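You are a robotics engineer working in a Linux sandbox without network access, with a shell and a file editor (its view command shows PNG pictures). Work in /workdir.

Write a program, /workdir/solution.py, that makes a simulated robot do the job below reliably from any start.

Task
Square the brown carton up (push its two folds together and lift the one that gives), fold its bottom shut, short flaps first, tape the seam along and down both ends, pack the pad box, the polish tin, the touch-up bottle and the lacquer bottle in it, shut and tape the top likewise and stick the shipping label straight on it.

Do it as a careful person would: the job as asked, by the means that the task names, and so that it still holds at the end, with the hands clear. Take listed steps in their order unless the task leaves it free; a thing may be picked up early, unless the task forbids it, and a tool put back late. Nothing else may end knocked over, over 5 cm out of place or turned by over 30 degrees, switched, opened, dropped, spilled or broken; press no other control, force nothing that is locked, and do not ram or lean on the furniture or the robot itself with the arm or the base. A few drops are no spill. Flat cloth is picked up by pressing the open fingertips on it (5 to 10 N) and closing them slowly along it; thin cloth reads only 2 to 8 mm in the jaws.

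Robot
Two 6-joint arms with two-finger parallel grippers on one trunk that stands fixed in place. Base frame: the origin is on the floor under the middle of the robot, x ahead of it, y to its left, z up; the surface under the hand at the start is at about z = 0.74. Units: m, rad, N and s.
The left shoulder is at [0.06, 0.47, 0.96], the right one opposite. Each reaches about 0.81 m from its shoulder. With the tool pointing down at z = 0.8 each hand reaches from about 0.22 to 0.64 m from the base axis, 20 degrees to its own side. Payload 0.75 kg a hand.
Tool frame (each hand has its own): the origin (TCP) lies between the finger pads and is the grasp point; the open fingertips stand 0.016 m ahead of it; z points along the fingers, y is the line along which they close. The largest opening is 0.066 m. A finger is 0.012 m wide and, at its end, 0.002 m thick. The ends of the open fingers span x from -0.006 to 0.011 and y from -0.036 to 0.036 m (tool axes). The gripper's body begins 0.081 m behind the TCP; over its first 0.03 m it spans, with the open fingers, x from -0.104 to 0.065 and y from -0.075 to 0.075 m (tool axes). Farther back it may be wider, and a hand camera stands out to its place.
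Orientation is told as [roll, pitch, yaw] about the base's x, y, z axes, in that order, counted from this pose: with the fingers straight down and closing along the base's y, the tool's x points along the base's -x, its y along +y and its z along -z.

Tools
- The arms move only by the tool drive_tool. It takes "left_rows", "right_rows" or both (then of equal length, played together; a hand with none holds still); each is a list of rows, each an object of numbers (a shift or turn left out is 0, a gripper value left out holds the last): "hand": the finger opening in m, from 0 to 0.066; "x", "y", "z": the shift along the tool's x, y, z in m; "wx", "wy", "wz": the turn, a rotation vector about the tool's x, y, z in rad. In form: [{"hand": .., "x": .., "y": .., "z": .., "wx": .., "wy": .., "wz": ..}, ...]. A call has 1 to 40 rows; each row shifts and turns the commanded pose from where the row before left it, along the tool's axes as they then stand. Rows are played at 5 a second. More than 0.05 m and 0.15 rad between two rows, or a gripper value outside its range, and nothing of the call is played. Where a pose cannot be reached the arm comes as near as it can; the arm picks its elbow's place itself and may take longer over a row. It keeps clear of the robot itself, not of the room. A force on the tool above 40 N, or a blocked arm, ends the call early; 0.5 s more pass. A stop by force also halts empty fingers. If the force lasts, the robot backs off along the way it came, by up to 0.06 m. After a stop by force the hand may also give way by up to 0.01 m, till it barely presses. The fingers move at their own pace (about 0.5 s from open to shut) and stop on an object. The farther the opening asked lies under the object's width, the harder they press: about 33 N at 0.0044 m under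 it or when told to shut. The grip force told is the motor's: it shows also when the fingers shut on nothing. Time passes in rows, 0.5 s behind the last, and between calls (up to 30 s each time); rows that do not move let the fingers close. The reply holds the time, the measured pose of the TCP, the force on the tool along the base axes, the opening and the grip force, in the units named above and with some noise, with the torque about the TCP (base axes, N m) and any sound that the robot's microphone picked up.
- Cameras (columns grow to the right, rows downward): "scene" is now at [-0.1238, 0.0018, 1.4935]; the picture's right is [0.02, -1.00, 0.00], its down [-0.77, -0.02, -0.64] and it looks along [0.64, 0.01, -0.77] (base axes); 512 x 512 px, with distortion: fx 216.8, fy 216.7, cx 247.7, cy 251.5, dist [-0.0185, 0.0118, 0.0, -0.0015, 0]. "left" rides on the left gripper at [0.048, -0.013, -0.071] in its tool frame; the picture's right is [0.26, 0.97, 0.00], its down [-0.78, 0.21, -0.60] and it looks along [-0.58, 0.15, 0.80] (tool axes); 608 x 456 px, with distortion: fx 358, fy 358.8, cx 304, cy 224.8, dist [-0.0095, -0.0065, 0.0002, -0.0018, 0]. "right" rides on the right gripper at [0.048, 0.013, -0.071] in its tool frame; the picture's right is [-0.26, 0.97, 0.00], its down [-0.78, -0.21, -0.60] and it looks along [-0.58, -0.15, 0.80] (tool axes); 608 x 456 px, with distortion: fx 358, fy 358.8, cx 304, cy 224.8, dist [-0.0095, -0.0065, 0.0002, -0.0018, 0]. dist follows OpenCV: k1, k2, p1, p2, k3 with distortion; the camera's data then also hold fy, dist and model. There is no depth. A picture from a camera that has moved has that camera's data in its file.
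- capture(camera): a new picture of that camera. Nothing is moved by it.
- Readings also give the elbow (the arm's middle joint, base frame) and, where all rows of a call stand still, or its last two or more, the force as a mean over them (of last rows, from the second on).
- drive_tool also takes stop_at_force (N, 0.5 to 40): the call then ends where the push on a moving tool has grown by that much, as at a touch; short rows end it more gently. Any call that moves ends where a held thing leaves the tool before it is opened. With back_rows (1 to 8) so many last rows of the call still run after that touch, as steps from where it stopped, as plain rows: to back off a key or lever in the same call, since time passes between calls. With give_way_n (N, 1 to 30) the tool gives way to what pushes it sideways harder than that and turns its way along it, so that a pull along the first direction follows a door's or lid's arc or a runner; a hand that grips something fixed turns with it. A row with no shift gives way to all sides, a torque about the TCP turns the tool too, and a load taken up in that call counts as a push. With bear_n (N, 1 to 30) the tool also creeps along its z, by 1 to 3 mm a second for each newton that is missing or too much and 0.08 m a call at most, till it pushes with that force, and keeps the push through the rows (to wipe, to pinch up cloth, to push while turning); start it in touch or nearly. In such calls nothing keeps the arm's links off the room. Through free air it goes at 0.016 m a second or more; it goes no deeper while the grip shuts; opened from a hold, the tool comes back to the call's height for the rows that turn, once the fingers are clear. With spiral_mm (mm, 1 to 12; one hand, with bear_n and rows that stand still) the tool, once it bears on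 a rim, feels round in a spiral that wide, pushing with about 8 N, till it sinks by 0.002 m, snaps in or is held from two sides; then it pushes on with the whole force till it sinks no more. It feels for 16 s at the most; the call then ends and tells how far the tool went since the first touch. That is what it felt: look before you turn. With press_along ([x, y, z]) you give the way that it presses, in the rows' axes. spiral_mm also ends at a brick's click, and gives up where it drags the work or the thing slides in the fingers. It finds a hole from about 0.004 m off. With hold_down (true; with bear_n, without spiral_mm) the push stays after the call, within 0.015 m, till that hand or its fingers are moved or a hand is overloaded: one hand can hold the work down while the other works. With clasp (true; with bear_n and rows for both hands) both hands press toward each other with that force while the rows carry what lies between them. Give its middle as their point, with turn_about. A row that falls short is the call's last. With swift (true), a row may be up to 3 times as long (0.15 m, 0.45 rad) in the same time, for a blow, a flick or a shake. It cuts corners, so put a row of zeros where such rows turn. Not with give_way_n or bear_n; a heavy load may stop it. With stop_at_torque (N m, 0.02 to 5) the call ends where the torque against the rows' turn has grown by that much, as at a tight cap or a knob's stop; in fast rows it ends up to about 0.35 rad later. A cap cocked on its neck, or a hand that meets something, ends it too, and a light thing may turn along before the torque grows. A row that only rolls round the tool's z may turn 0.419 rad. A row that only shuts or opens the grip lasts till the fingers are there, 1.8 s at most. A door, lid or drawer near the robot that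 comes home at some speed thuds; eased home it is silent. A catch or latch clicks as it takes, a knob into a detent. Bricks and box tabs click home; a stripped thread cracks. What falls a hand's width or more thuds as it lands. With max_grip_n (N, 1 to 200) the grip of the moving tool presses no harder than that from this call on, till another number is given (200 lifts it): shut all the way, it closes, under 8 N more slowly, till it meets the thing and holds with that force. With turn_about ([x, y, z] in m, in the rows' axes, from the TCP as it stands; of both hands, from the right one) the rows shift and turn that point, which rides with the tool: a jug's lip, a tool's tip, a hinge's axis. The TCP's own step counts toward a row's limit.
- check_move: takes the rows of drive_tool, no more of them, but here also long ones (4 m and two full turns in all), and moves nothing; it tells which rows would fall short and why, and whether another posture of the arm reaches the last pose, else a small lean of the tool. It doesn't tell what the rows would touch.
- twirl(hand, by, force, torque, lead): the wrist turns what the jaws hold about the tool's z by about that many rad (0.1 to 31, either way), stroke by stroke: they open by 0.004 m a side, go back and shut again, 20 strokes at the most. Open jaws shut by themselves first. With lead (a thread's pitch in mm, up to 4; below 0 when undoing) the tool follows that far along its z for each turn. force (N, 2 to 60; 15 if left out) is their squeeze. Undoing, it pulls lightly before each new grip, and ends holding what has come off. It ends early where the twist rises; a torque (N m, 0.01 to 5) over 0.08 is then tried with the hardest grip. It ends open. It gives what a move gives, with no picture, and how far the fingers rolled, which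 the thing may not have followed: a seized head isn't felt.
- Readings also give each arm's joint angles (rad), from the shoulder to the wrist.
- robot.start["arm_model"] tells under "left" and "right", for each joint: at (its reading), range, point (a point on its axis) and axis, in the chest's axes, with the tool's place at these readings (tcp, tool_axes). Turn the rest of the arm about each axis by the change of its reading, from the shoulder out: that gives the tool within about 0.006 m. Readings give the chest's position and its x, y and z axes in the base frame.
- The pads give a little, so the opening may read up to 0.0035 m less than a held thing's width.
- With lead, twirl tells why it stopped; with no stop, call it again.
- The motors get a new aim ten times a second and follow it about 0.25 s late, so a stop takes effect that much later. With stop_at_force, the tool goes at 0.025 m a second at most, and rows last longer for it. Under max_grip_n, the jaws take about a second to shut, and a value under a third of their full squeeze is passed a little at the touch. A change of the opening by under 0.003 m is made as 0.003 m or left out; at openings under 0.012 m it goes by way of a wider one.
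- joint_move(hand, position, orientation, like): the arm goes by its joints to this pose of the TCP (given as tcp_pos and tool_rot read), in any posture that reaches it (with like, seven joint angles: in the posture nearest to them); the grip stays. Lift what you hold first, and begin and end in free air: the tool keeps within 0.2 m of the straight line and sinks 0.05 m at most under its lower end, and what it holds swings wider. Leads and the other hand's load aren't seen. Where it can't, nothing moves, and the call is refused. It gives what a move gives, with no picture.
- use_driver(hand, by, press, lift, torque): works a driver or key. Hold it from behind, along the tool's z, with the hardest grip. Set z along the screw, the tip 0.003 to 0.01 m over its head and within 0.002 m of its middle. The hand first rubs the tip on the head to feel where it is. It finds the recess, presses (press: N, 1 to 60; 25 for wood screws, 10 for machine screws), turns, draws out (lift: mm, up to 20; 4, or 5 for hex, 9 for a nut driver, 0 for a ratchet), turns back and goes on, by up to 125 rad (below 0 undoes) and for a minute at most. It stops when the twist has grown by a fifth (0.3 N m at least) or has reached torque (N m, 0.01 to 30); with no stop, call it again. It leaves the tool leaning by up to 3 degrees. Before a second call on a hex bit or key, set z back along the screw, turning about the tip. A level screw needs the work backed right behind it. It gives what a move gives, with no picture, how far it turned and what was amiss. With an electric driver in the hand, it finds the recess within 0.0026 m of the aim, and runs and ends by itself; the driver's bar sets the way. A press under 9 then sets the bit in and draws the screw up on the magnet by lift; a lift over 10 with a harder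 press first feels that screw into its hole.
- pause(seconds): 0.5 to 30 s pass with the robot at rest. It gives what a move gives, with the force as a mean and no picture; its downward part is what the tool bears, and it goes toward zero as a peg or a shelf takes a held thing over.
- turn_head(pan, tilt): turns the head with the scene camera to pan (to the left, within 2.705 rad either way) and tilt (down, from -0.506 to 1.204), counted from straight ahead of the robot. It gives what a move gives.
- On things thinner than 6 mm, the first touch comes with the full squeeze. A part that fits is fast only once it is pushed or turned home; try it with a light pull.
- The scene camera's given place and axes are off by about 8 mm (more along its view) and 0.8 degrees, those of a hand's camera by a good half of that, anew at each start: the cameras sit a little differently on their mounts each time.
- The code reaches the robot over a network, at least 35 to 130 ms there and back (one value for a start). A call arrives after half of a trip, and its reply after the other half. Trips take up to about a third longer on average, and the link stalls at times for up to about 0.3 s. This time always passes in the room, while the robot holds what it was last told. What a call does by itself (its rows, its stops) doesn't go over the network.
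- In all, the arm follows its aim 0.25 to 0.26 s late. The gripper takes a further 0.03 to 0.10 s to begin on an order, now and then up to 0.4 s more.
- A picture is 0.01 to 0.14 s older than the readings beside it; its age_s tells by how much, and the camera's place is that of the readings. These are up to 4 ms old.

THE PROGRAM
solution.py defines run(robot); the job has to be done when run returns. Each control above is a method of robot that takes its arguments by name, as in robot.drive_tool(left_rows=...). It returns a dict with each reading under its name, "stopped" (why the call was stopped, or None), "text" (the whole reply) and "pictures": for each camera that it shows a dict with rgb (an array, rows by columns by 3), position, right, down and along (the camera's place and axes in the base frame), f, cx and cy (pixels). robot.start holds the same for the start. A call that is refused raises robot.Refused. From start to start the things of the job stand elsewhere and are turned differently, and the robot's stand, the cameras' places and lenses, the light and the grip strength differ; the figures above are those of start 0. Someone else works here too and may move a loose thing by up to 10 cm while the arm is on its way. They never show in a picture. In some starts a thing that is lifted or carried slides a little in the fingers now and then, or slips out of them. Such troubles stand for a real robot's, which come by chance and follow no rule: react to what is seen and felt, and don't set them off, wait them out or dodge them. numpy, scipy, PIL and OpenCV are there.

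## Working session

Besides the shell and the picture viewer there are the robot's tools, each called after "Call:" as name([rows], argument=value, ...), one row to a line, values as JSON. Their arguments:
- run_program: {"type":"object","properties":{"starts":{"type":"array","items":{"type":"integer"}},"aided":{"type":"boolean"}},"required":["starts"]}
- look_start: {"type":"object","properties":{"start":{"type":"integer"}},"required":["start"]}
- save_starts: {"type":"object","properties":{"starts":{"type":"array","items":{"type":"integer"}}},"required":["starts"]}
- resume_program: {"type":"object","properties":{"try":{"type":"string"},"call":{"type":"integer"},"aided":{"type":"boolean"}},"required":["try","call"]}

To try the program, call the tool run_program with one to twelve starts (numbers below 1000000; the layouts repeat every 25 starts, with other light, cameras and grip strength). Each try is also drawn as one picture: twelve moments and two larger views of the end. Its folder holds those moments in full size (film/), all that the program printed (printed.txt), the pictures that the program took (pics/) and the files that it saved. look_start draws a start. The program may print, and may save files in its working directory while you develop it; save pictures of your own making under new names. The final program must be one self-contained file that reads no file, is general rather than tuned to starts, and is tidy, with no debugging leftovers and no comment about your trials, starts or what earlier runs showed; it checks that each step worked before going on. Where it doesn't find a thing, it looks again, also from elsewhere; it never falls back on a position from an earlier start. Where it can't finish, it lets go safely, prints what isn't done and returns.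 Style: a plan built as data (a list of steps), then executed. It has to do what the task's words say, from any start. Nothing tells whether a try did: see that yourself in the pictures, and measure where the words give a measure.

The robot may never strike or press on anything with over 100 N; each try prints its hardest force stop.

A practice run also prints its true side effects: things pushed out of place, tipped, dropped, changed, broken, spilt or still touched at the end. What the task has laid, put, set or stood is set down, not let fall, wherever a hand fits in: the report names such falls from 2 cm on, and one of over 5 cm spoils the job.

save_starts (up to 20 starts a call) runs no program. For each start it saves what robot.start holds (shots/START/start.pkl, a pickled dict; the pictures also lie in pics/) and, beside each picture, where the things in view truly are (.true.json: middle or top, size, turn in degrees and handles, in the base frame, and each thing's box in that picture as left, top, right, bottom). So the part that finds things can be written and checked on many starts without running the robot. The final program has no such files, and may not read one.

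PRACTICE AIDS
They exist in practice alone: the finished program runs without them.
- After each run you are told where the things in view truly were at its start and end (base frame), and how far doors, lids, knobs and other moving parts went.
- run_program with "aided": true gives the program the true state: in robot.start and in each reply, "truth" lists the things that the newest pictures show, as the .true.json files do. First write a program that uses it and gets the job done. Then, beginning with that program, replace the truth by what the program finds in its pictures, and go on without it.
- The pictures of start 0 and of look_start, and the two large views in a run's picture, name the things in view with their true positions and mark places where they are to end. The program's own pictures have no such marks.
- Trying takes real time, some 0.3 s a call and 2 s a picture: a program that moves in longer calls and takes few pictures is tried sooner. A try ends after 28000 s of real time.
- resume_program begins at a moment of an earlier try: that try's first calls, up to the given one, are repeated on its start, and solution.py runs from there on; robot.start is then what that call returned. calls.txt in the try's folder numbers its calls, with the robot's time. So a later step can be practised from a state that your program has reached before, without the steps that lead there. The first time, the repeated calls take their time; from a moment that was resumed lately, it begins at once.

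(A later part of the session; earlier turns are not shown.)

```bash
cd /workdir && wc -l src/*.py && cat src/a_base.py
```

```text
   288 src/a_base.py
   332 src/b_drive.py
   362 src/c_see.py
   360 src/c_things.py
   182 src/d_flat.py
   250 src/e_box.py
   222 src/f_tape.py
   274 src/g_goods.py
   122 src/h_label.py
   123 src/i_plan.py
  2515 total
"""Makes up a flat carton, tapes it, packs it and labels it, with two arms and three cameras.

Lengths are in metres and forces in newtons. Joint angles are in radians, all other angles in degrees.
"""
import itertools
import math
from collections import namedtuple
from functools import partial

import cv2
import numpy as np
from scipy.optimize import least_squares
from scipy.spatial.transform import Rotation

SIDES = ('left', 'right')
OTHER = {'left': 'right', 'right': 'left'}
INWARD = {'left': -1.0, 'right': 1.0}       # the way along y from each arm to the robot's middle
TABLE, DECK = 0.74, 0.83                    # the heights of the table and of the robot's deck
WIDE = 0.066                                # the fingers' largest opening
ZERO = np.zeros(3)
UP = np.array([0.0, 0.0, 1.0])


class Failure(Exception):
    """A step did not do what it was meant to."""


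def require(condition, complaint):
    if not condition:
        raise Failure(complaint)


# ---------------------------------------------------------------- geometry

def vec(*values):
    return np.array(values, float)


def norm(v):
    return float(np.linalg.norm(v))


def unit(v):
    return np.asarray(v, float) / norm(v)


def sin(degrees):
    return math.sin(math.radians(degrees))


def cos(degrees):
    return math.cos(math.radians(degrees))


def heading(azimuth):
    return vec(cos(azimuth), sin(azimuth), 0)


def azimuth_of(v):
    return math.degrees(math.atan2(v[1], v[0]))


def wrap(degrees, period=360):
    return (degrees + period / 2) % period - period / 2


def rot_y(radians):
    c, s = math.cos(radians), math.sin(radians)
    return np.array([[c, 0, s], [0, 1, 0], [-s, 0, c]])


def rot_z(radians):
    c, s = math.cos(radians), math.sin(radians)
    return np.array([[c, -s, 0], [s, c, 0], [0, 0, 1]])


def yawed(degrees):
    return rot_z(math.radians(degrees))


def turn(rotation_vector):
    return cv2.Rodrigues(np.asarray(rotation_vector, float))[0]


def turn_about(axis, degrees):
    return turn(unit(axis) * math.radians(degrees))


def turn_between(first, second):
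    """The rotation vector from one set of axes to another, in the first."""
    return Rotation.from_matrix(first.T @ second).as_rotvec()


def axes_from(z, x):
    z = unit(z)
    x = unit(x - z * np.dot(x, z))
    return np.c_[x, np.cross(z, x), z]


def leaning(toward, lean):
    """Tool axes with the fingers down and pointing `lean` degrees toward a level direction.

    The bulky side of the hand (its -x) faces that direction too.
    """
    return axes_from(toward * sin(lean) - UP * cos(lean), -toward * cos(lean) - UP * sin(lean))


class Frame(namedtuple('Frame', 'p R')):
    """A place and three axes."""

    def at(self, *local):
        return self.p + self.R @ vec(*local)

    def place(self, points):
        return self.p + np.asarray(points, float) @ self.R.T

    def local(self, points):
        return (np.asarray(points, float) - self.p) @ self.R

    def __mul__(self, other):
        return Frame(self.place(other.p), self.R @ other.R)

    def moved(self, shift, angle=0.0):
        """Shifted along the base's axes and turned about the vertical."""
        return Frame(self.p + shift, yawed(angle) @ self.R)

    @property
    def is_upright(self):
        return self.R[2, 2] > 0.9

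    @property
    def inverse(self):
        return Frame(self.local(ZERO), self.R.T)

    @property
    def yaw(self):
        return azimuth_of(self.R[:, 0])


def level(x, y, z, yaw):
    return Frame(vec(x, y, z), yawed(yaw))


Block = namedtuple('Block', 'frame half')


def block(frame, xs, ys, zs):
    """The block that spans these ranges along a frame's axes."""
    span = np.array([xs, ys, zs], float)
    return Block(Frame(frame.place(span.mean(1)), frame.R), np.abs(span[:, 1] - span[:, 0]) / 2)


# ---------------------------------------------------------------- the arms' build

BASE = Frame(ZERO, np.eye(3))
HAND_DOWN = np.diag([-1.0, 1.0, -1.0])
SHOULDER = {'left': vec(0.06, 0.47, 0.96), 'right': vec(0.06, -0.47, 0.96)}
UPPER_ARM, ELBOW_OFFSET, FOREARM, HAND = math.hypot(0.3, 0.06), math.atan2(0.06, 0.3), 0.3, 0.1997
JOINT_LOW = vec(-3.054, -1.815, 0.3, -3.054, -1.8326, -3.054)     # the elbow is kept a little bent
JOINT_HIGH = vec(3.054, 1.2217, 3.1067, 3.054, 2.199, 3.054)
TIP = 0.016                                                     # the fingertips, ahead of the TCP
TIP_BACK, TIP_MIDDLE, TIP_FRONT = -0.005, 0.001, 0.008          # and their span along the tool's x

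# How far a joint stays behind its aim: by friction, under the arm's weight, and under a torque.
FRICTION = vec(0.0022, 0.003, 0.006, 0.0035, 0.004, 0.0025)
FRICTION_BY_LOAD = vec(0, 0.0017, 0, 0, 0, 0)
SAG = vec(0, 0.0031, 0.0026, 0.011, 0, 0)
STIFFNESS = vec(70, 420, 360, 60, 70, 12)

Posture = namedtuple('Posture', 'tool elbow wrist pivots axes')


def posture(side, q):
    sign, shoulder = INWARD[side], SHOULDER[side]
    base = rot_z(sign * q[0])
    elbow = shoulder + base @ rot_y(q[1] + ELBOW_OFFSET)[:, 2] * UPPER_ARM
    forearm = base @ rot_y(q[1] + q[2]) @ rot_z(sign * q[3])
    wrist = elbow + forearm[:, 2] * FOREARM
    R = forearm @ rot_y(q[4]) @ rot_z(sign * q[5])
    axes = np.array([sign * UP, base[:, 1], base[:, 1], sign * forearm[:, 2], forearm[:, 1], sign * R[:, 2]])
    pivots = np.array([shoulder, shoulder, elbow, wrist, wrist, wrist])
    return Posture(Frame(wrist + R[:, 2] * HAND, R), elbow, wrist, pivots, axes)


def joint_choices(side, tool):
    """The joint angles that put the tool there: with the wrist bent either way, or none if it is too far."""
    sign = INWARD[side]
    reach = tool.p - tool.R[:, 2] * HAND - SHOULDER[side]
    bend = (reach @ reach - UPPER_ARM ** 2 - FOREARM ** 2) / (2 * UPPER_ARM * FOREARM)
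    if abs(bend) > 1:
        return []
    bend = math.acos(bend)
    swing = math.atan2(reach[1], reach[0])
    slope = math.atan2(math.hypot(*reach[:2]), reach[2])
    slope -= math.atan2(FOREARM * math.sin(bend), UPPER_ARM + FOREARM * math.cos(bend))
    M = (rot_z(swing) @ rot_y(slope + bend)).T @ tool.R
    arm = sign * swing, slope - ELBOW_OFFSET, bend + ELBOW_OFFSET
    return [vec(*arm, sign * math.atan2(way * M[1, 2], way * M[0, 2]), way * math.acos(np.clip(M[2, 2], -1, 1)),
                sign * math.atan2(way * M[2, 1], -way * M[2, 0])) for way in (1, -1)]


def joints_near(side, tool, q):
    return min(joint_choices(side, tool), key=lambda choice: np.abs(choice - q).max(), default=None)


def leeway(q):
    """How far the joints are from their ends; below zero where they cannot be set so."""
    return -1.0 if q is None else float(min((q - JOINT_LOW).min(), (JOINT_HIGH - q).min()))


def trace(side, tools, q):
    """The joint angles for a run of tool poses, going on from q; None where the arm cannot follow."""
    track = []
    for tool in tools:
        before, q = q, joints_near(side, tool, q)
        if leeway(q) <= 0 or np.abs(q - before).max() > 1.2:
            return None
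        track.append(q)
    return track


def best_start(side, tools):
    """The joint angles to begin a run of tool poses with, and the least leeway that the run then has."""
    best, best_score, best_leeway = None, -math.inf, -1.0
    for q in joint_choices(side, tools[0]):
        track = trace(side, tools, q)
        if track:
            least = min(map(leeway, track))
            score = min(least, 0.25) - 0.02 * abs(q[3])
            if score > best_score:
                best, best_score, best_leeway = q, score, least
    return best, best_leeway


def misreading(side, read):
    """What the true joint angles exceed those read by, for a unit of each of an arm's nine errors.

    These are an angle at each joint and a shift of the whole hand.
    """
    _, _, wrist, pivots, axes = posture(side, read)
    by_arm = np.linalg.inv(np.cross(axes[:3], wrist - pivots[:3]).T)
    by_wrist = -np.linalg.solve(axes[3:] @ axes[3:].T + 0.002 * np.eye(3), axes[3:] @ axes[:3].T @ by_arm)
    return np.c_[np.eye(6), np.r_[by_arm, by_wrist]]


def joint_torques(arm_posture, point, force):
    return (np.cross(point - arm_posture.pivots, force) * arm_posture.axes).sum(1)


def weight_torques(arm_posture):
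    tool, elbow, wrist, pivots, _ = arm_posture
    links = ((0.8, pivots[0] + (elbow - pivots[0]) * 0.68), (0.32, elbow + (wrist - elbow) * 0.35),
             (0.41, elbow + (wrist - elbow) * 0.8), (0.12, tool.at(0, 0, -0.155)), (0.6, tool.at(-0.015, 0, -0.095)))
    return sum(joint_torques(arm_posture, middle, -9.81 * mass * UP) * (np.arange(6) <= last)
               for last, (mass, middle) in enumerate(links, 1))


def hand_balls(opening):
    """Balls (x, y, z, radius, in tool axes) that fill out the fingers, the gripper and its cameras."""
    finger = ((0.001, 0.002, 0.008, 0.008), (0.003, 0.005, -0.01, 0.012),
              (0.003, 0.01, -0.035, 0.018), (-0.002, 0.014, -0.065, 0.026))
    balls = [(x, way * (opening / 2 + y), z, radius) for way in (-1, 1) for x, y, z, radius in finger]
    balls += [(0, y, -0.099, 0.026) for y in (-0.056, -0.019, 0.019, 0.056)]
    balls += [(0.046, 0, -0.08, 0.026), (-0.08, 0, -0.106, 0.033), (-0.045, 0, -0.135, 0.03),
              (0, 0, -0.135, 0.04), (0, 0, -0.17, 0.038), (0, 0, -0.2, 0.042)]
    return np.array(balls)


def arm_balls(side, q, on_hand):
    """The balls of a whole arm in the base frame; `on_hand` are those that ride with the tool."""
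    tool, elbow, wrist, _, _ = posture(side, q)
    shares = np.linspace(0.16, 1, 6)[:, None]
    links = np.r_[wrist + (elbow - wrist) * shares, elbow + (SHOULDER[side] - elbow) * shares[:3]]
    return np.r_[np.c_[tool.place(on_hand[:, :3]), on_hand[:, 3]], np.c_[links, np.full(len(links), 0.045)]]


def gaps_to_blocks(balls, blocks):
    """For each block, how far the nearest ball is from it."""
    middles, axes, halves = (np.array(part) for part in zip(*((b.frame.p, b.frame.R, b.half) for b in blocks)))
    over = np.abs((balls[None, :, :3] - middles[:, None]) @ axes) - halves[:, None]
    return (np.linalg.norm(np.maximum(over, 0), axis=2) + np.minimum(over.max(2), 0) - balls[:, 3]).min(1)


def gap_between(first, second):
    apart = np.linalg.norm(first[:, None, :3] - second[None, :, :3], axis=2)
    return (apart - first[:, None, 3] - second[None, :, 3]).min()
```

```bash
cd /workdir && cat src/b_drive.py
```

```text
# ---------------------------------------------------------------- moving the arms

# Where the tool is to be, how its fingers stand (None: as they are) and what it is to push with.
Way = namedtuple('Way', 'p R opening force', defaults=(None, ZERO))

# What a hand holds: the balls that fill it out, its mass and middle, and the point that it works with.
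Load = namedtuple('Load', 'balls mass middle point', defaults=(0.0, ZERO, ZERO))
EMPTY = Load(np.zeros((0, 4)))

FIXTURES = [block(BASE, (0, 2), (-2, 2), (TABLE - 0.1, TABLE)),         # the table
            block(BASE, (-0.4, 0.19), (-0.62, 0.62), (0.79, DECK)),     # the robot's deck
            block(BASE, (-0.1, 0.16), (0.37, 0.57), (DECK, 0.92)),      # the arms' feet
            block(BASE, (-0.1, 0.16), (-0.57, -0.37), (DECK, 0.92)),
            block(BASE, (-0.3, -0.06), (-0.08, 0.08), (DECK, 1.6))]     # the head's post
CLEARANCE = 0.025
STRAIGHT = 0.15                 # rows cannot steer a wrist that is bent by less


def fingertips_at(point, R, corner=TIP_MIDDLE, opening=None, force=ZERO):
    return Way(point - R @ vec(corner, 0, TIP), R, opening, force)


def raised(way, height):
    return way._replace(p=way.p + UP * height)


def rows_between(first, second, step):
    """How many rows the move from one way to another takes."""
    return max(norm(second.p - first.p) / step, norm(turn_between(first.R, second.R)) / min(0.12, 8 * step))


def ways_through(side, pose, keys):
    return [pose(side, *key) for a, b in zip(keys, keys[1:]) for key in np.linspace(a, b, 13)]


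class Arm:
    """One arm: where it is meant to be, and the aim that gets its soft, misread joints there."""

    def __init__(self, side, reply):
        self.side = side
        self.errors = np.zeros(9)       # of its readings
        self.load = EMPTY
        self.opening = WIDE
        self.restart(reply)

    def restart(self, reply):
        """Takes the arm as it stands; its aim is no longer known exactly."""
        self.aim = self.read_tool(reply)
        self.q = self.true_joints(reply)
        self.slack = np.zeros(6)        # which way each joint last moved
        self.trim = np.zeros(6)
        self.force = ZERO
        self.rows = math.inf            # how many have been played since the aim was last known

    def read_tool(self, reply):
        R = Rotation.from_euler('xyz', reply[self.side + '_tool_rot']).as_matrix() @ HAND_DOWN
        return Frame(vec(*reply[self.side + '_tcp_pos']), R)

    def read_joints(self, reply):
        rough = np.delete(vec(*reply[self.side + '_joint angles']), 2)
        fine = joints_near(self.side, self.read_tool(reply), rough)
        return fine if fine is not None and np.abs(fine - rough).max() < 0.05 else rough

    def as_true(self, read):
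        return read + misreading(self.side, read) @ self.errors

    def as_read(self, q):
        read = q - self.errors[:6]
        for _ in range(2):
            read = q - misreading(self.side, read) @ self.errors
        return read

    def true_joints(self, reply):
        return self.as_true(self.read_joints(reply))

    @property
    def way(self):
        return Way(*posture(self.side, self.q).tool)

    def balls(self, q=None, opening=None):
        on_hand = np.r_[hand_balls(self.opening if opening is None else opening), self.load.balls]
        return arm_balls(self.side, self.q if q is None else q, on_hand)

    def advance(self, q, force):
        """Goes on to the next joint angles and returns the aim for them."""
        now = posture(self.side, q)
        weight = weight_torques(now)
        friction = FRICTION + FRICTION_BY_LOAD * np.abs(weight)
        self.slack = np.clip(self.slack + 2 * (q - self.q) / friction, -1, 1)
        self.q, self.force = q, force
        torque = joint_torques(now, now.tool.place(self.load.point), force)
        torque += joint_torques(now, now.tool.place(self.load.middle), 9.81 * self.load.mass * UP)
        lead = self.slack * friction - SAG * weight + torque / STIFFNESS + self.trim
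        self.aim = posture(self.side, self.as_read(q) + lead).tool
        return self.aim


class Body:
    """Both arms, moved in true coordinates and round the things on the table."""

    def __init__(self, robot):
        self.robot = robot
        self.reply = robot.start
        self.arms = {side: Arm(side, self.reply) for side in SIDES}
        self.things = {}                # name: the blocks that it takes up
        self.sounds = []
        self.at_rest = True
        self.random = np.random.default_rng(0)

    # readings

    def tool(self, side):
        return posture(side, self.arms[side].true_joints(self.reply)).tool

    def miss(self, side):
        """From where the tool is meant to be to where it is."""
        return self.tool(side).p - self.arms[side].way.p

    def opening(self, side):
        return self.reply[side + '_opening']

    def order(self, control, **arguments):
        """Calls one of the robot's controls; a call that is refused, stopped or falls short is a failure."""
        try:
            reply = getattr(self.robot, control)(**arguments)
        except self.robot.Refused as refusal:
            trouble = str(refusal)
        else:
            self.reply, self.at_rest = reply, control == 'pause'
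            for line in reply['text'].splitlines():
                if line.startswith('heard:'):
                    self.sounds += [sound.strip() for sound in line[6:].split(',')]
            trouble = reply['stopped'] or ('out of reach' in reply['text'] and 'a hand fell short')
        if trouble:
            for arm in self.arms.values():
                arm.restart(self.reply)
            raise Failure(trouble)

    # moves that are given row by row

    def play(self, tracks, **options):
        """Plays, for each side, a list of (joint angles, opening, force)."""
        length = max(len(track) for track in tracks.values())
        rows = {side: [] for side in tracks}
        for i in range(length):
            steps = {}
            for side, track in tracks.items():
                arm, (q, opening, force) = self.arms[side], track[min(i, len(track) - 1)]
                before = arm.aim
                after = arm.advance(q, force)
                steps[side] = before.R, after.p - before.p, turn_between(before.R, after.R), opening
            parts = 1 + int(max(max(norm(shift) / 0.048, norm(spin) / 0.145) for _, shift, spin, _ in steps.values()))
            for side, (R, shift, spin, opening) in steps.items():
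                for part in range(parts):
                    values = np.r_[shift @ R @ turn(spin * part / parts), spin] / parts
                    rows[side].append(dict(zip(('x', 'y', 'z', 'wx', 'wy', 'wz'), values.tolist())))
                    if opening is not None:
                        rows[side][-1]['hand'] = self.arms[side].opening = float(opening)
        for side in rows:
            self.arms[side].rows += len(rows[side])
        for first in range(0, len(rows[side]), 40):
            self.order('drive_tool', **{s + '_rows': r[first:first + 40] for s, r in rows.items()}, **options)

    def follow(self, ways, **options):
        """Plays, for each side, a list of ways, one a row."""
        tracks = {}
        for side, track in ways.items():
            joints = trace(side, track, self.arms[side].q)
            require(joints, f'the {side} hand cannot reach')
            tracks[side] = [(q, way.opening, way.force) for q, way in zip(joints, track)]
        self.play(tracks, **options)

    def sweep(self, sides, pose, keys, step=0.008):
        """Moves through `pose(side, *key)` as its numbers run evenly from key to key."""
        keys = [vec(*key) for key in keys]
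        between, joints = [], {side: [self.arms[side].q] for side in sides}
        for first, last in zip(keys, keys[1:]):
            count = 1
            for side in sides:
                ways = [pose(side, *key) for key in np.linspace(first, last, 13)]
                joints[side] = trace(side, ways, joints[side][-1])
                require(joints[side], f'the {side} hand cannot reach')
                count = max(count, sum(rows_between(a, b, step) for a, b in zip(ways, ways[1:])),
                            norm(ways[-1].force - ways[0].force) / 2.5,
                            12 * np.abs(np.diff(joints[side], axis=0)).max() / 0.2)
            between += list(np.linspace(first, last, math.ceil(count - 0.01) + 1)[1:])
        self.follow({side: [pose(side, *key) for key in between] for side in sides})

    def glide(self, goals, step=0.02, **options):
        """Moves each side's tool in a straight line to its way."""
        starts = {side: self.arms[side].way._replace(force=self.arms[side].force) for side in goals}
        count = max(max(rows_between(starts[s], goals[s], step), norm(goals[s].force - starts[s].force) / 4, 1)
                    for s in goals)
        shares = np.linspace(0, 1, math.ceil(count - 0.01) + 1)[1:]
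        self.follow({side: [Way(a.p + (b.p - a.p) * k, a.R @ turn(turn_between(a.R, b.R) * k), b.opening,
                                a.force + (b.force - a.force) * k) for k in shares]
                     for side, a, b in ((s, starts[s], goals[s]) for s in goals)}, **options)

    def shift(self, side, by, step=0.02):
        way = self.arms[side].way
        self.glide({side: way._replace(p=way.p + by)}, step)

    def grip(self, side, opening, **options):
        arm = self.arms[side]
        self.play({side: [(arm.q, opening, arm.force)] * 4}, **options)

    def wait(self, seconds):
        self.order('pause', seconds=seconds)

    def settle(self, *sides):
        """Works off what the joints still lack; for hands in free air."""
        for _ in range(3):
            tracks = {}
            for side in sides:
                arm = self.arms[side]
                lack = arm.q - arm.true_joints(self.reply)
                if norm(self.miss(side)) > 0.0012 or np.abs(lack).max() > 0.012:
                    slack = np.where(np.abs(lack) > 0.002, np.sign(lack), arm.slack)
                    arm.trim = np.clip(arm.trim + lack * (slack * arm.slack > 0), -0.02, 0.02)
                    arm.slack = slack
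                    tracks[side] = [(arm.q, None, arm.force)] * 2
            if not tracks:
                return
            self.play(tracks)

    # moves through free air

    def blocks(self, ignore=()):
        return FIXTURES + [b for name, blocks in self.things.items() if name not in ignore for b in blocks]

    def room(self, side, q, opening=None, ignore=()):
        """The gaps from an arm, set so, to all blocks and to the other arm."""
        balls = self.arms[side].balls(q, opening)
        return np.r_[gaps_to_blocks(balls, self.blocks(ignore)), gap_between(balls, self.arms[OTHER[side]].balls())]

    def route(self, side, goal, opening):
        """Joint angles to pass through on a free way to `goal`."""
        start = self.arms[side].q
        ends = [(self.room(side, q, opening), posture(side, q).tool.p) for q in (start, goal)]

        def is_free(a, b):
            for q in np.linspace(a, b, 3 + int(np.abs(b - a).max() / 0.04))[1:-1]:
                place = posture(side, q).tool.p
                needed = np.minimum(*(gaps + 0.15 * norm(place - end) for gaps, end in ends)) - 0.004
                if (self.room(side, q, opening) < np.minimum(needed, CLEARANCE)).any():
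                    return False
            return True

        def nearby(q, spread):
            tool = posture(side, q).tool
            moved = tool.p + UP * self.random.uniform(0, 0.2) - tool.R[:, 2] * self.random.uniform(0, 0.06)
            found = joints_near(side, Frame(moved + self.random.normal(0, spread, 3), tool.R), q)
            usable = leeway(found) > 0.03 and np.abs(found - q).max() < 1.5
            return found if usable else np.clip(q + self.random.normal(0, 4 * spread, 6), JOINT_LOW, JOINT_HIGH)

        if is_free(start, goal):
            return [goal]
        for spread in np.linspace(0.005, 0.15, 400):
            path = [start, nearby(start, spread), nearby((start + goal) / 2, spread), nearby(goal, spread), goal]
            if all(is_free(a, b) for a, b in zip(path, path[1:])):
                for i in (2, 1, 1):
                    if i + 1 < len(path) and is_free(path[i - 1], path[i + 1]):
                        del path[i]
                return path[1:]
        raise Failure(f'no free way for the {side} arm')

    def jump(self, side, q):
        """Goes a short way by the joints. The aim is given in absolute terms, so rows count from a known pose again."""
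        arm = self.arms[side]
        arm.trim = np.zeros(6)
        aim = arm.advance(q, ZERO)
        orientation = Rotation.from_matrix(aim.R @ HAND_DOWN).as_euler('xyz')
        self.order('joint_move', hand=side, position=aim.p.tolist(), orientation=orientation.tolist(),
                   like=np.insert(arm.as_read(q), 2, 0).tolist())
        arm.rows = 0

    def anchor(self, *free_sides):
        """Gives an arm its aim anew where that is lost, or where the arm is free and its rows' errors may have added up."""
        for side, arm in self.arms.items():
            if arm.rows == math.inf or (arm.rows > 250 and side in free_sides):
                self.jump(side, arm.q)

    def track_to(self, side, ways, step):
        arm, way = self.arms[side], ways[0]
        goal, _ = best_start(side, ways)
        require(goal is not None, f'the {side} hand cannot reach')
        path = [arm.q] + self.route(side, goal, max(arm.opening, way.opening or 0))
        track = []
        for a, b in zip(path, path[1:]):
            tools = [posture(side, q).tool for q in np.linspace(a, b, 11)]
            count = max(10 * max(rows_between(u, v, step) for u, v in zip(tools, tools[1:])), np.abs(b - a).max() / 0.15)
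            track += [(q, way.opening, ZERO) for q in np.linspace(a, b, 2 + int(count))[1:]]
        return track

    def straight_rows(self, side, track):
        """For each row of a track, whether the wrist is straight at its start or its end."""
        bends = np.abs([self.arms[side].q[4]] + [q[4] for q, _, _ in track])
        return np.minimum(bends[1:], bends[:-1]) < STRAIGHT

    def go_together(self, tracks):
        """Whether both arms can play their tracks at the same time."""
        gaps = [gap_between(*(self.arms[s].balls(t[min(i, len(t) - 1)][0], WIDE) for s, t in tracks.items()))
                for i in range(max(map(len, tracks.values())))]
        return (min(gaps) >= min(CLEARANCE, gaps[0] - 0.004, gaps[-1] - 0.004)
                and not any(self.straight_rows(side, track).any() for side, track in tracks.items()))

    def travel(self, goals, step=0.035):
        """Takes each side's tool through free air to the first of its ways, in a posture that suits them all."""
        self.anchor(*goals)
        for side in goals:
            self.arms[side].trim = np.zeros(6)
        if len(goals) == 2 and self.go_together(tracks := {s: self.track_to(s, ways, step) for s, ways in goals.items()}):
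            self.play(tracks)
            return
        for side, ways in goals.items():
            track = self.track_to(side, ways, step)
            for straight, group in itertools.groupby(zip(self.straight_rows(side, track), track), lambda pair: pair[0]):
                rows = [row for _, row in group]
                for q, _, _ in reversed(rows[::-5]) if straight else ():
                    self.jump(side, q)
                self.play({side: rows[-1:] if straight else rows})

    def approach(self, sides, pose, *runs):
        """Travels to where these runs of keys begin."""
        keys = [key for run in runs for key in run]
        self.travel({side: ways_through(side, pose, keys) for side in sides})

    def rest(self, *sides):
        """Takes hands up and to their own side, out of the other's and the head's way."""
        self.travel({side: [Way(vec(0.3, -0.42 * INWARD[side], 1.06), HAND_DOWN)] for side in sides})
```

```bash
cd /workdir && cat src/c_see.py
```

```text
# ---------------------------------------------------------------- pictures

def ramp(values, low, high):
    return np.clip((values - low) / (high - low), 0, 1)


def camera_frame(picture):
    u, _, v = np.linalg.svd(np.c_[picture['right'], picture['down'], picture['along']])
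    return Frame(vec(*picture['position']), u @ v)


def nudged(frame, change):
    """A frame turned by the first three numbers and shifted by the last three, in its own axes."""
    return frame * Frame(change[3:], turn(change[:3]))


HUES = {'card': (33, 7, 0.33), 'amber': (30, 10, 0.55), 'red': (359, 12, 0.55), 'yellow': (46, 6, 0.62),
        'teal': (196, 10, 0.42)}                    # hue, its tolerance, saturation


class View:
    """One picture, with the camera's true place and the parts of it that the robot hides."""

    def __init__(self, eyes, camera, picture):
        body = eyes.body
        self.camera = camera
        self.focus, self.centre = vec(picture['f'], picture['fy']), vec(picture['cx'], picture['cy'])
        self.distortion = vec(*picture['dist'])
        self.given = camera_frame(picture)
        self.joints = {side: arm.read_joints(body.reply) for side, arm in body.arms.items()}
        self.openings = {side: body.opening(side) for side in SIDES}
        if camera in SIDES:
            self.mount = eyes.mounts[camera]
            self.joints[camera] = joints_near(camera, self.given * self.mount.inverse, self.joints[camera])
        self.misreadings = {side: misreading(side, q) for side, q in self.joints.items()}
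        self.read_colours(picture['rgb'])
        self.align(eyes.errors)

    def joints_with(self, side, errors):
        return self.joints[side] + self.misreadings[side] @ errors[6:]

    def frame_with(self, errors):
        """The camera's place, given its mount's six errors and, on a hand, the arm's nine."""
        if self.camera not in SIDES:
            return nudged(self.given, errors)
        return nudged(posture(self.camera, self.joints_with(self.camera, errors)).tool * self.mount, errors[:6])

    def align(self, errors):
        self.frame = self.frame_with(errors[self.camera])
        self.maps = {}
        columns, rows = np.meshgrid(*(np.arange(1.5, count, 4) for count in self.size))
        pixels = np.c_[columns.ravel(), rows.ravel()]
        deck = FIXTURES[1]
        hidden = (np.abs(deck.frame.local(self.on_level(pixels, DECK))) <= deck.half + 0.002)[:, :2].all(1)
        rays = self.rays(pixels)
        for side in SIDES:
            on_hand = hand_balls(self.openings[side])
            balls = arm_balls(side, self.joints_with(side, errors[side]), on_hand)
            if side == self.camera:
                balls = np.delete(balls, slice(8, len(on_hand)), axis=0)
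            middles = self.frame.local(balls[:, :3])
            touch = np.sqrt(np.maximum((middles ** 2).sum(1) - (1.1 * balls[:, 3]) ** 2, 1e-6))
            hidden |= (rays @ middles.T > touch).any(1)
        self.hidden = cv2.resize(hidden.reshape(rows.shape).astype(np.uint8), self.size) > 0

    def project(self, points, frame=None):
        local = (frame or self.frame).local(points)
        flat = np.clip(local[..., :2] / np.maximum(local[..., 2:], 1e-3), -30, 30)
        x, y = flat[..., 0], flat[..., 1]
        k1, k2, p1, p2, _ = self.distortion
        r = np.minimum(x * x + y * y, 2.5)
        gain = 1 + k1 * r + k2 * r * r
        return np.stack([x * gain + 2 * p1 * x * y + p2 * (r + 2 * x * x),
                         y * gain + 2 * p2 * x * y + p1 * (r + 2 * y * y)], -1) * self.focus + self.centre

    def rays(self, pixels):
        """Unit vectors in the camera's axes."""
        lens = np.c_[np.r_[np.diag(self.focus), [(0, 0)]], np.r_[self.centre, 1]]
        flat = cv2.undistortPoints(np.reshape(pixels, (-1, 1, 2)).astype(float), lens, self.distortion)[:, 0]
        rays = np.c_[flat, np.ones(len(flat))]
        return rays / np.linalg.norm(rays, axis=1, keepdims=True)

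    def on_level(self, pixels, z):
        rays = self.rays(pixels) @ self.frame.R.T
        return self.frame.p + rays * (z - self.frame.p[2]) / np.minimum(rays[:, 2:], -1e-3)

    def scale(self, point):
        """Pixels to a metre at a point."""
        return self.focus[0] / max(self.frame.local(point)[2], 0.1)

    def read_colours(self, rgb):
        """Takes out the colour cast, going by the many grey things in view."""
        rgb = cv2.GaussianBlur(rgb.astype(np.float32), (0, 0), 0.6)
        self.glare = ramp(rgb[..., :2].min(2), 235, 253)
        some = rgb[::4, ::4].reshape(-1, 3)
        grey = some[(some.min(1) > 0.76 * some.max(1)) & (some.min(1) > 25) & (some.max(1) < 245)]
        rgb /= np.median(grey / grey.mean(1, keepdims=True), axis=0).astype(np.float32)
        self.hue, saturation, self.value = cv2.split(cv2.cvtColor(rgb, cv2.COLOR_RGB2HSV))
        self.saturation = saturation * self.value / (self.value + 10)
        self.size = self.hue.shape[::-1]

    def likeness(self, colour):
        """For each pixel, how like that colour it is; not a number where the robot is in the way."""
        if colour not in self.maps:
            if colour in HUES:
                hue, tolerance, saturation = HUES[colour]
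                like = ramp(self.saturation, 0.15 * saturation, saturation)
                like *= ramp(-np.abs(wrap(self.hue - hue)), -2 * tolerance, -tolerance)
                if colour == 'yellow':      # it is bright enough to be washed out
                    like = np.maximum(like, self.glare)
            elif colour == 'dark':
                like = -np.log(self.value * (1 + 2 * ramp(self.saturation, 0.15, 0.65)) + 15)
            else:
                like = 1.5 * np.log(self.value * (1 - self.saturation) + 60)
                if colour == 'paper':
                    like = cv2.morphologyEx(like, cv2.MORPH_CLOSE, np.ones((5, 5) if self.camera in SIDES else (3, 3)))
            self.maps[colour] = np.where(self.hidden, np.nan, like).astype(np.float32)
        return self.maps[colour]

    def sample(self, colours, pixels):
        """Each row of `pixels` read in the likeness of its own colour."""
        values = np.empty(pixels.shape[:2], np.float32)
        for colour in set(colours):
            rows = colours == colour
            values[rows] = cv2.remap(self.likeness(colour), pixels[rows].astype(np.float32), None, cv2.INTER_LINEAR,
                                     borderValue=math.nan)
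        return values


# A shape is a list of convex parts. The nearer ones cover the farther, and flat ones lie on top of all others.
Part = namedtuple('Part', 'colour corners is_flat', defaults=(False,))
Fit = namedtuple('Fit', 'values support seen doubt')


def cuboid(colour, xs, ys, zs):
    return Part(colour, np.array(list(itertools.product(xs, ys, zs)), float), len(zs) == 1)


def drum(colour, rings, x=0.0, y=0.0):
    """An upright round part, by the heights and radii of its rings."""
    corners = [(x + r * cos(a), y + r * sin(a), z) for z, r in rings for a in range(0, 360, 15)]
    return Part(colour, np.array(corners), len(rings) == 1)


def placed(frame, shape):
    return [part._replace(corners=frame.place(part.corners)) for part in shape]


def corners_of(shape):
    return np.concatenate([part.corners for part in shape])


class Outline:
    """Points on the edges that a shape shows to a camera, each of them between two of its corners."""

    def __init__(self, view, shape, frame, spacing):
        corners = corners_of(shape)
        pixels, depths = view.project(corners, frame), frame.local(corners)[:, 2]
        hulls, samples, starts = [], [np.zeros((0, 6))], np.cumsum([0] + [len(part.corners) for part in shape])
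        order = sorted(range(len(shape)), key=lambda n: (shape[n].is_flat, -norm(shape[n].corners.mean(0) - frame.p)))
        for layer, number in enumerate(order):
            own = np.arange(starts[number], starts[number + 1])
            first = own[cv2.convexHull(pixels[own].astype(np.float32), returnPoints=False)[:, 0]]
            second = np.roll(first, -1)
            runs = pixels[second] - pixels[first]
            lengths = np.linalg.norm(runs, axis=1) + 1e-6
            if depths[own].min() > 0.015:
                normals, ends = runs[:, ::-1] * (1, -1) / lengths[:, None], np.cumsum(lengths)
                marks = np.arange(spacing / 2, ends[-1], spacing)
                edge = np.searchsorted(ends, marks)
                samples.append(np.c_[first[edge], second[edge], 1 - (ends[edge] - marks) / lengths[edge],
                                     normals[edge], np.full(len(edge), layer)])
                hulls.append((layer, normals, (normals * pixels[first]).sum(1)))
        samples, colours = np.concatenate(samples), np.array([shape[number].colour for number in order] + [''])
        self.ends, self.shares = samples[:, :2].astype(int), samples[:, 2:3]
        self.normals, layers = samples[:, 3:5], samples[:, 5].astype(int)
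        self.colours = colours[layers]
        outside, beside = view.project(self.points(corners), frame) + self.normals, np.full(len(layers), -1)
        for layer, normals, reaches in hulls:
            beside[(outside @ normals.T < reaches).all(1)] = layer
        self.keep((beside < layers) & (colours[beside] != self.colours) & (np.abs(outside - view.centre) < view.size).all(1))

    def keep(self, chosen):
        self.ends, self.shares = self.ends[chosen], self.shares[chosen]
        self.normals, self.colours = self.normals[chosen], self.colours[chosen]

    def points(self, corners):
        return corners[self.ends[:, 0]] * (1 - self.shares) + corners[self.ends[:, 1]] * self.shares

    def match(self, view, pixels, radius):
        """Seeks the picture's edge across each point, keeps the points that have one and returns how many were in sight."""
        steps = np.arange(-math.ceil(radius) - 3, math.ceil(radius) + 3.1, 0.5)
        profiles = view.sample(self.colours, pixels[:, None] + steps[:, None] * self.normals[:, None])
        taps = np.arange(-2.5, 2.6, 0.5)
        taps *= np.exp(-taps ** 2 / 2)
        falls = np.lib.stride_tricks.sliding_window_view(profiles, len(taps), axis=1) @ (-2 * taps / np.abs(taps).sum())
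        steps, middle = steps[5:-5], falls[:, 1:-1]
        in_sight = np.isfinite(falls[:, len(steps) // 2])
        peaks = (middle >= falls[:, :-2]) & (middle > falls[:, 2:]) & (middle > 0.12)
        merits = np.where(peaks, np.minimum(middle, 0.6) * (1 - 0.5 * np.abs(steps[1:-1]) / (radius + 1)), 0)
        best, rows = merits.argmax(1) + 1, np.arange(len(falls))
        before, at, after = (falls[rows, best + i] for i in (-1, 0, 1))
        found = in_sight & (merits.max(1, initial=0) > 0)
        offsets = steps[best] + 0.25 * (after - before) / np.maximum(2 * at - before - after, 1e-6)
        self.targets = ((pixels * self.normals).sum(1) + offsets)[found]
        self.keep(found)
        return in_sight.sum()

    def errors(self, view, corners, frame):
        return (view.project(self.points(corners), frame) * self.normals).sum(1) - self.targets


def fit(views, model, guess, spread, radii, start=None):
    """The numbers for which `model`, giving a shape and the cameras' places, agrees best with the views.

    They are taken to lie about `spread` from `guess`; edges are sought within each of the `radii` in turn.
    """
    guess, spread = vec(*guess), vec(*spread)
    values = guess if start is None else start
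    for radius in radii:
        shape, frames = model(values)
        corners, matches, seen = corners_of(shape), [], 0
        for number, (view, frame) in enumerate(zip(views, frames)):
            outline = Outline(view, shape, frame, 5 if view.camera in SIDES else 2.5)
            reach = max(radius * view.scale(corners.mean(0)), 2)
            seen += outline.match(view, view.project(outline.points(corners), frame), reach)
            matches.append((number, outline, max(reach / 5, 0.7)))

        def misfit(trial):
            trial_shape, trial_frames = model(trial)
            trial_corners = corners_of(trial_shape)
            errors = np.concatenate([outline.errors(views[number], trial_corners, trial_frames[number]) / tolerance
                                     for number, outline, tolerance in matches])
            return np.r_[np.sign(errors) * np.sqrt(np.log1p(errors ** 2)), 2 * (trial - guess) / spread]

        result = least_squares(misfit, values, x_scale=spread, max_nfev=6, ftol=1e-3)
        values = result.x
    agreeing = (np.abs(result.fun[:-len(guess)]) < 1.3).sum()
    return Fit(values, agreeing / max(seen, 1), seen, 2 * np.sqrt(np.diag(np.linalg.inv(result.jac.T @ result.jac))))


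def seek(views, shape, around, radius, step, turns=(0,)):
    """The place near `around`, turned by one of `turns`, where a shape's outline stands out best; with its score."""
    marks = np.arange(-(radius // step), radius // step + 1) * step
    shifts = np.array([(x, y, 0) for x in marks for y in marks])
    size = np.ptp(corners_of(shape), axis=0).max()
    best = -math.inf, around
    for angle in turns:
        frame = around.moved(ZERO, angle)
        parts, total, seen, wanted = placed(frame, shape), np.zeros(len(shifts)), 0, 1
        for view in views:
            scale = view.scale(frame.p)
            outline = Outline(view, parts, view.frame, max(size * scale / 20, 1.5))
            pixels = view.project(outline.points(corners_of(parts))[:, None] + shifts)
            across = outline.normals[:, None] * max(0.8 * step * scale, 1.2)
            contrast = view.sample(outline.colours, pixels - across) - view.sample(outline.colours, pixels + across)
            total += np.nansum(np.tanh(contrast / 0.25), axis=0)
            seen, wanted = seen + np.isfinite(contrast).sum(0), max(wanted, len(contrast))
        scores = total / (0.5 * wanted + 0.75 * seen)
        if scores.max() > best[0]:
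            best = scores.max(), frame.moved(shifts[scores.argmax()])
    return best


def blobs(view, colour, size, z):
    """Where, on a level, the view shows patches of this colour and size; the plainest first."""
    like = view.likeness(colour)
    like = np.where(np.isnan(like), np.nanmedian(like), like)
    width = 0.3 * size * view.scale(view.on_level(view.centre, z)[0])
    patches = cv2.GaussianBlur(like, (0, 0), width) - cv2.GaussianBlur(like, (0, 0), 2.5 * width)
    rows, columns = np.nonzero((patches == cv2.dilate(patches, np.ones((5, 5)))) & (patches > 0.02))
    order = np.argsort(-patches[rows, columns])
    return view.on_level(np.c_[columns, rows][order], z) if len(order) else np.zeros((0, 3))


class Eyes:
    """The three cameras, and where to hold the hands so that theirs see a thing."""

    def __init__(self, body):
        self.body = body
        self.errors = {'scene': np.zeros(6), 'left': np.zeros(15), 'right': np.zeros(15)}
        self.mounts = {side: arm.read_tool(body.reply).inverse * camera_frame(body.reply['pictures'][side])
                       for side, arm in body.arms.items()}

    def snap(self, camera):
        if not self.body.at_rest:
            self.body.wait(0.6)
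        return View(self, camera, self.body.robot.capture(camera=camera)['pictures'][camera])

    def calibrate(self, views, shape, frame):
        """Finds the errors of the joints and the cameras' mounts from views of a known shape near `frame`."""
        def errors_in(values):
            return {'scene': values[3:9], 'left': values[9:24], 'right': values[24:]}

        def model(values):
            errors = errors_in(values)
            return (placed(frame * level(*values[:2], 0, values[2]), shape),
                    [view.frame_with(errors[view.camera]) for view in views])

        values = np.r_[ZERO, self.errors['scene'], self.errors['left'], self.errors['right']]
        on_hand = [0.008] * 3 + [0.005] * 3 + [0.03, 0.01, 0.02, 0.08, 0.08, 0.08] + [0.008, 0.008, 0.004]
        spread = [0.015, 0.015, 3] + [0.012] * 3 + [0.008] * 3 + on_hand * 2
        for radii in ((0.09, 0.06, 0.045, 0.03), (0.045, 0.03, 0.015, 0.007), (0.015, 0.007, 0.003, 0.002)):
            result = fit(views, model, values * 0, spread, radii, start=values)
            values = result.values
            for view in views:
                view.align(errors_in(values))
        self.errors = errors_in(values)
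        for side, arm in self.body.arms.items():
            read, arm.errors = arm.as_read(arm.q), self.errors[side][6:]
            arm.q = arm.as_true(read)
        return frame * level(*values[:2], 0, values[2]), result.support

    def stance(self, side, target, direction, distance):
        """Joint angles from which the camera sees `target` past the fingertips, with a chance roll; or None."""
        body, mount = self.body, self.mounts[side]
        sight = Frame(mount.p, axes_from(mount.R[:, 2] + 0.4 * UP, mount.R[:, 0]))
        tool = Frame(target - unit(direction) * distance, axes_from(direction, body.random.normal(size=3))) * sight.inverse
        q, least = best_start(side, [tool])
        usable = least > 0.12 and q[2] > 0.8 and abs(q[3]) < 1.7 and abs(q[4]) > 0.2 and body.room(side, q, WIDE).min() > 0.035
        return q if usable else None

    def go(self, stances):
        self.body.travel({side: [Way(*posture(side, q).tool, None if self.body.arms[side].load.balls.size else WIDE)]
                          for side, q in stances.items()})

    def near_stance(self, side, target, direction, distance):
        """A stance that looks about that way, and is not far to go to."""
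        arm, found = self.body.arms[side], []
        for spread in np.linspace(0.01, 0.5, 1200):
            q = self.stance(side, target, unit(direction) + self.body.random.normal(0, spread, 3),
                            distance * (1 + self.body.random.uniform(0, 1.5 * spread)))
            if q is not None:
                found.append((np.abs(q - arm.q).max() + abs(q[5]) + 8 * spread, q))
            if len(found) == 12:
                break
        require(found, f'the {side} camera cannot be brought to bear')
        return min(found, key=lambda option: option[0])[1]

    def peer(self, side, target, direction, distance):
        self.go({side: self.near_stance(side, target, direction, distance)})
        return self.snap(side)

    def circle(self, side, target, count):
        """Pictures of one place from postures that differ as much as they can."""
        random = self.body.random
        options = [q for _ in range(2500) if (q := self.stance(
            side, target, heading(random.uniform(0, 360)) * random.uniform(0, 1) - UP, random.uniform(0.26, 0.38)))
            is not None and q[4] > 0 and abs(q[5]) < 2.4]
        require(len(options) > count, f'the {side} camera cannot be brought to bear')
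        options, chosen = np.array(options), [self.body.arms[side].q]
        for _ in range(count):
            apart = np.linalg.norm((options[:, None] - chosen) * (2, 2, 2, 1, 1.5, 0.6), axis=2).min(1)
            chosen.append(options[apart.argmax()])
        views, q, chosen = [], chosen[0], chosen[1:]
        while chosen:
            q = chosen.pop(int(np.abs(np.array(chosen) - q).max(1).argmin()))
            self.go({side: q})
            views.append(self.snap(side))
        return views
```

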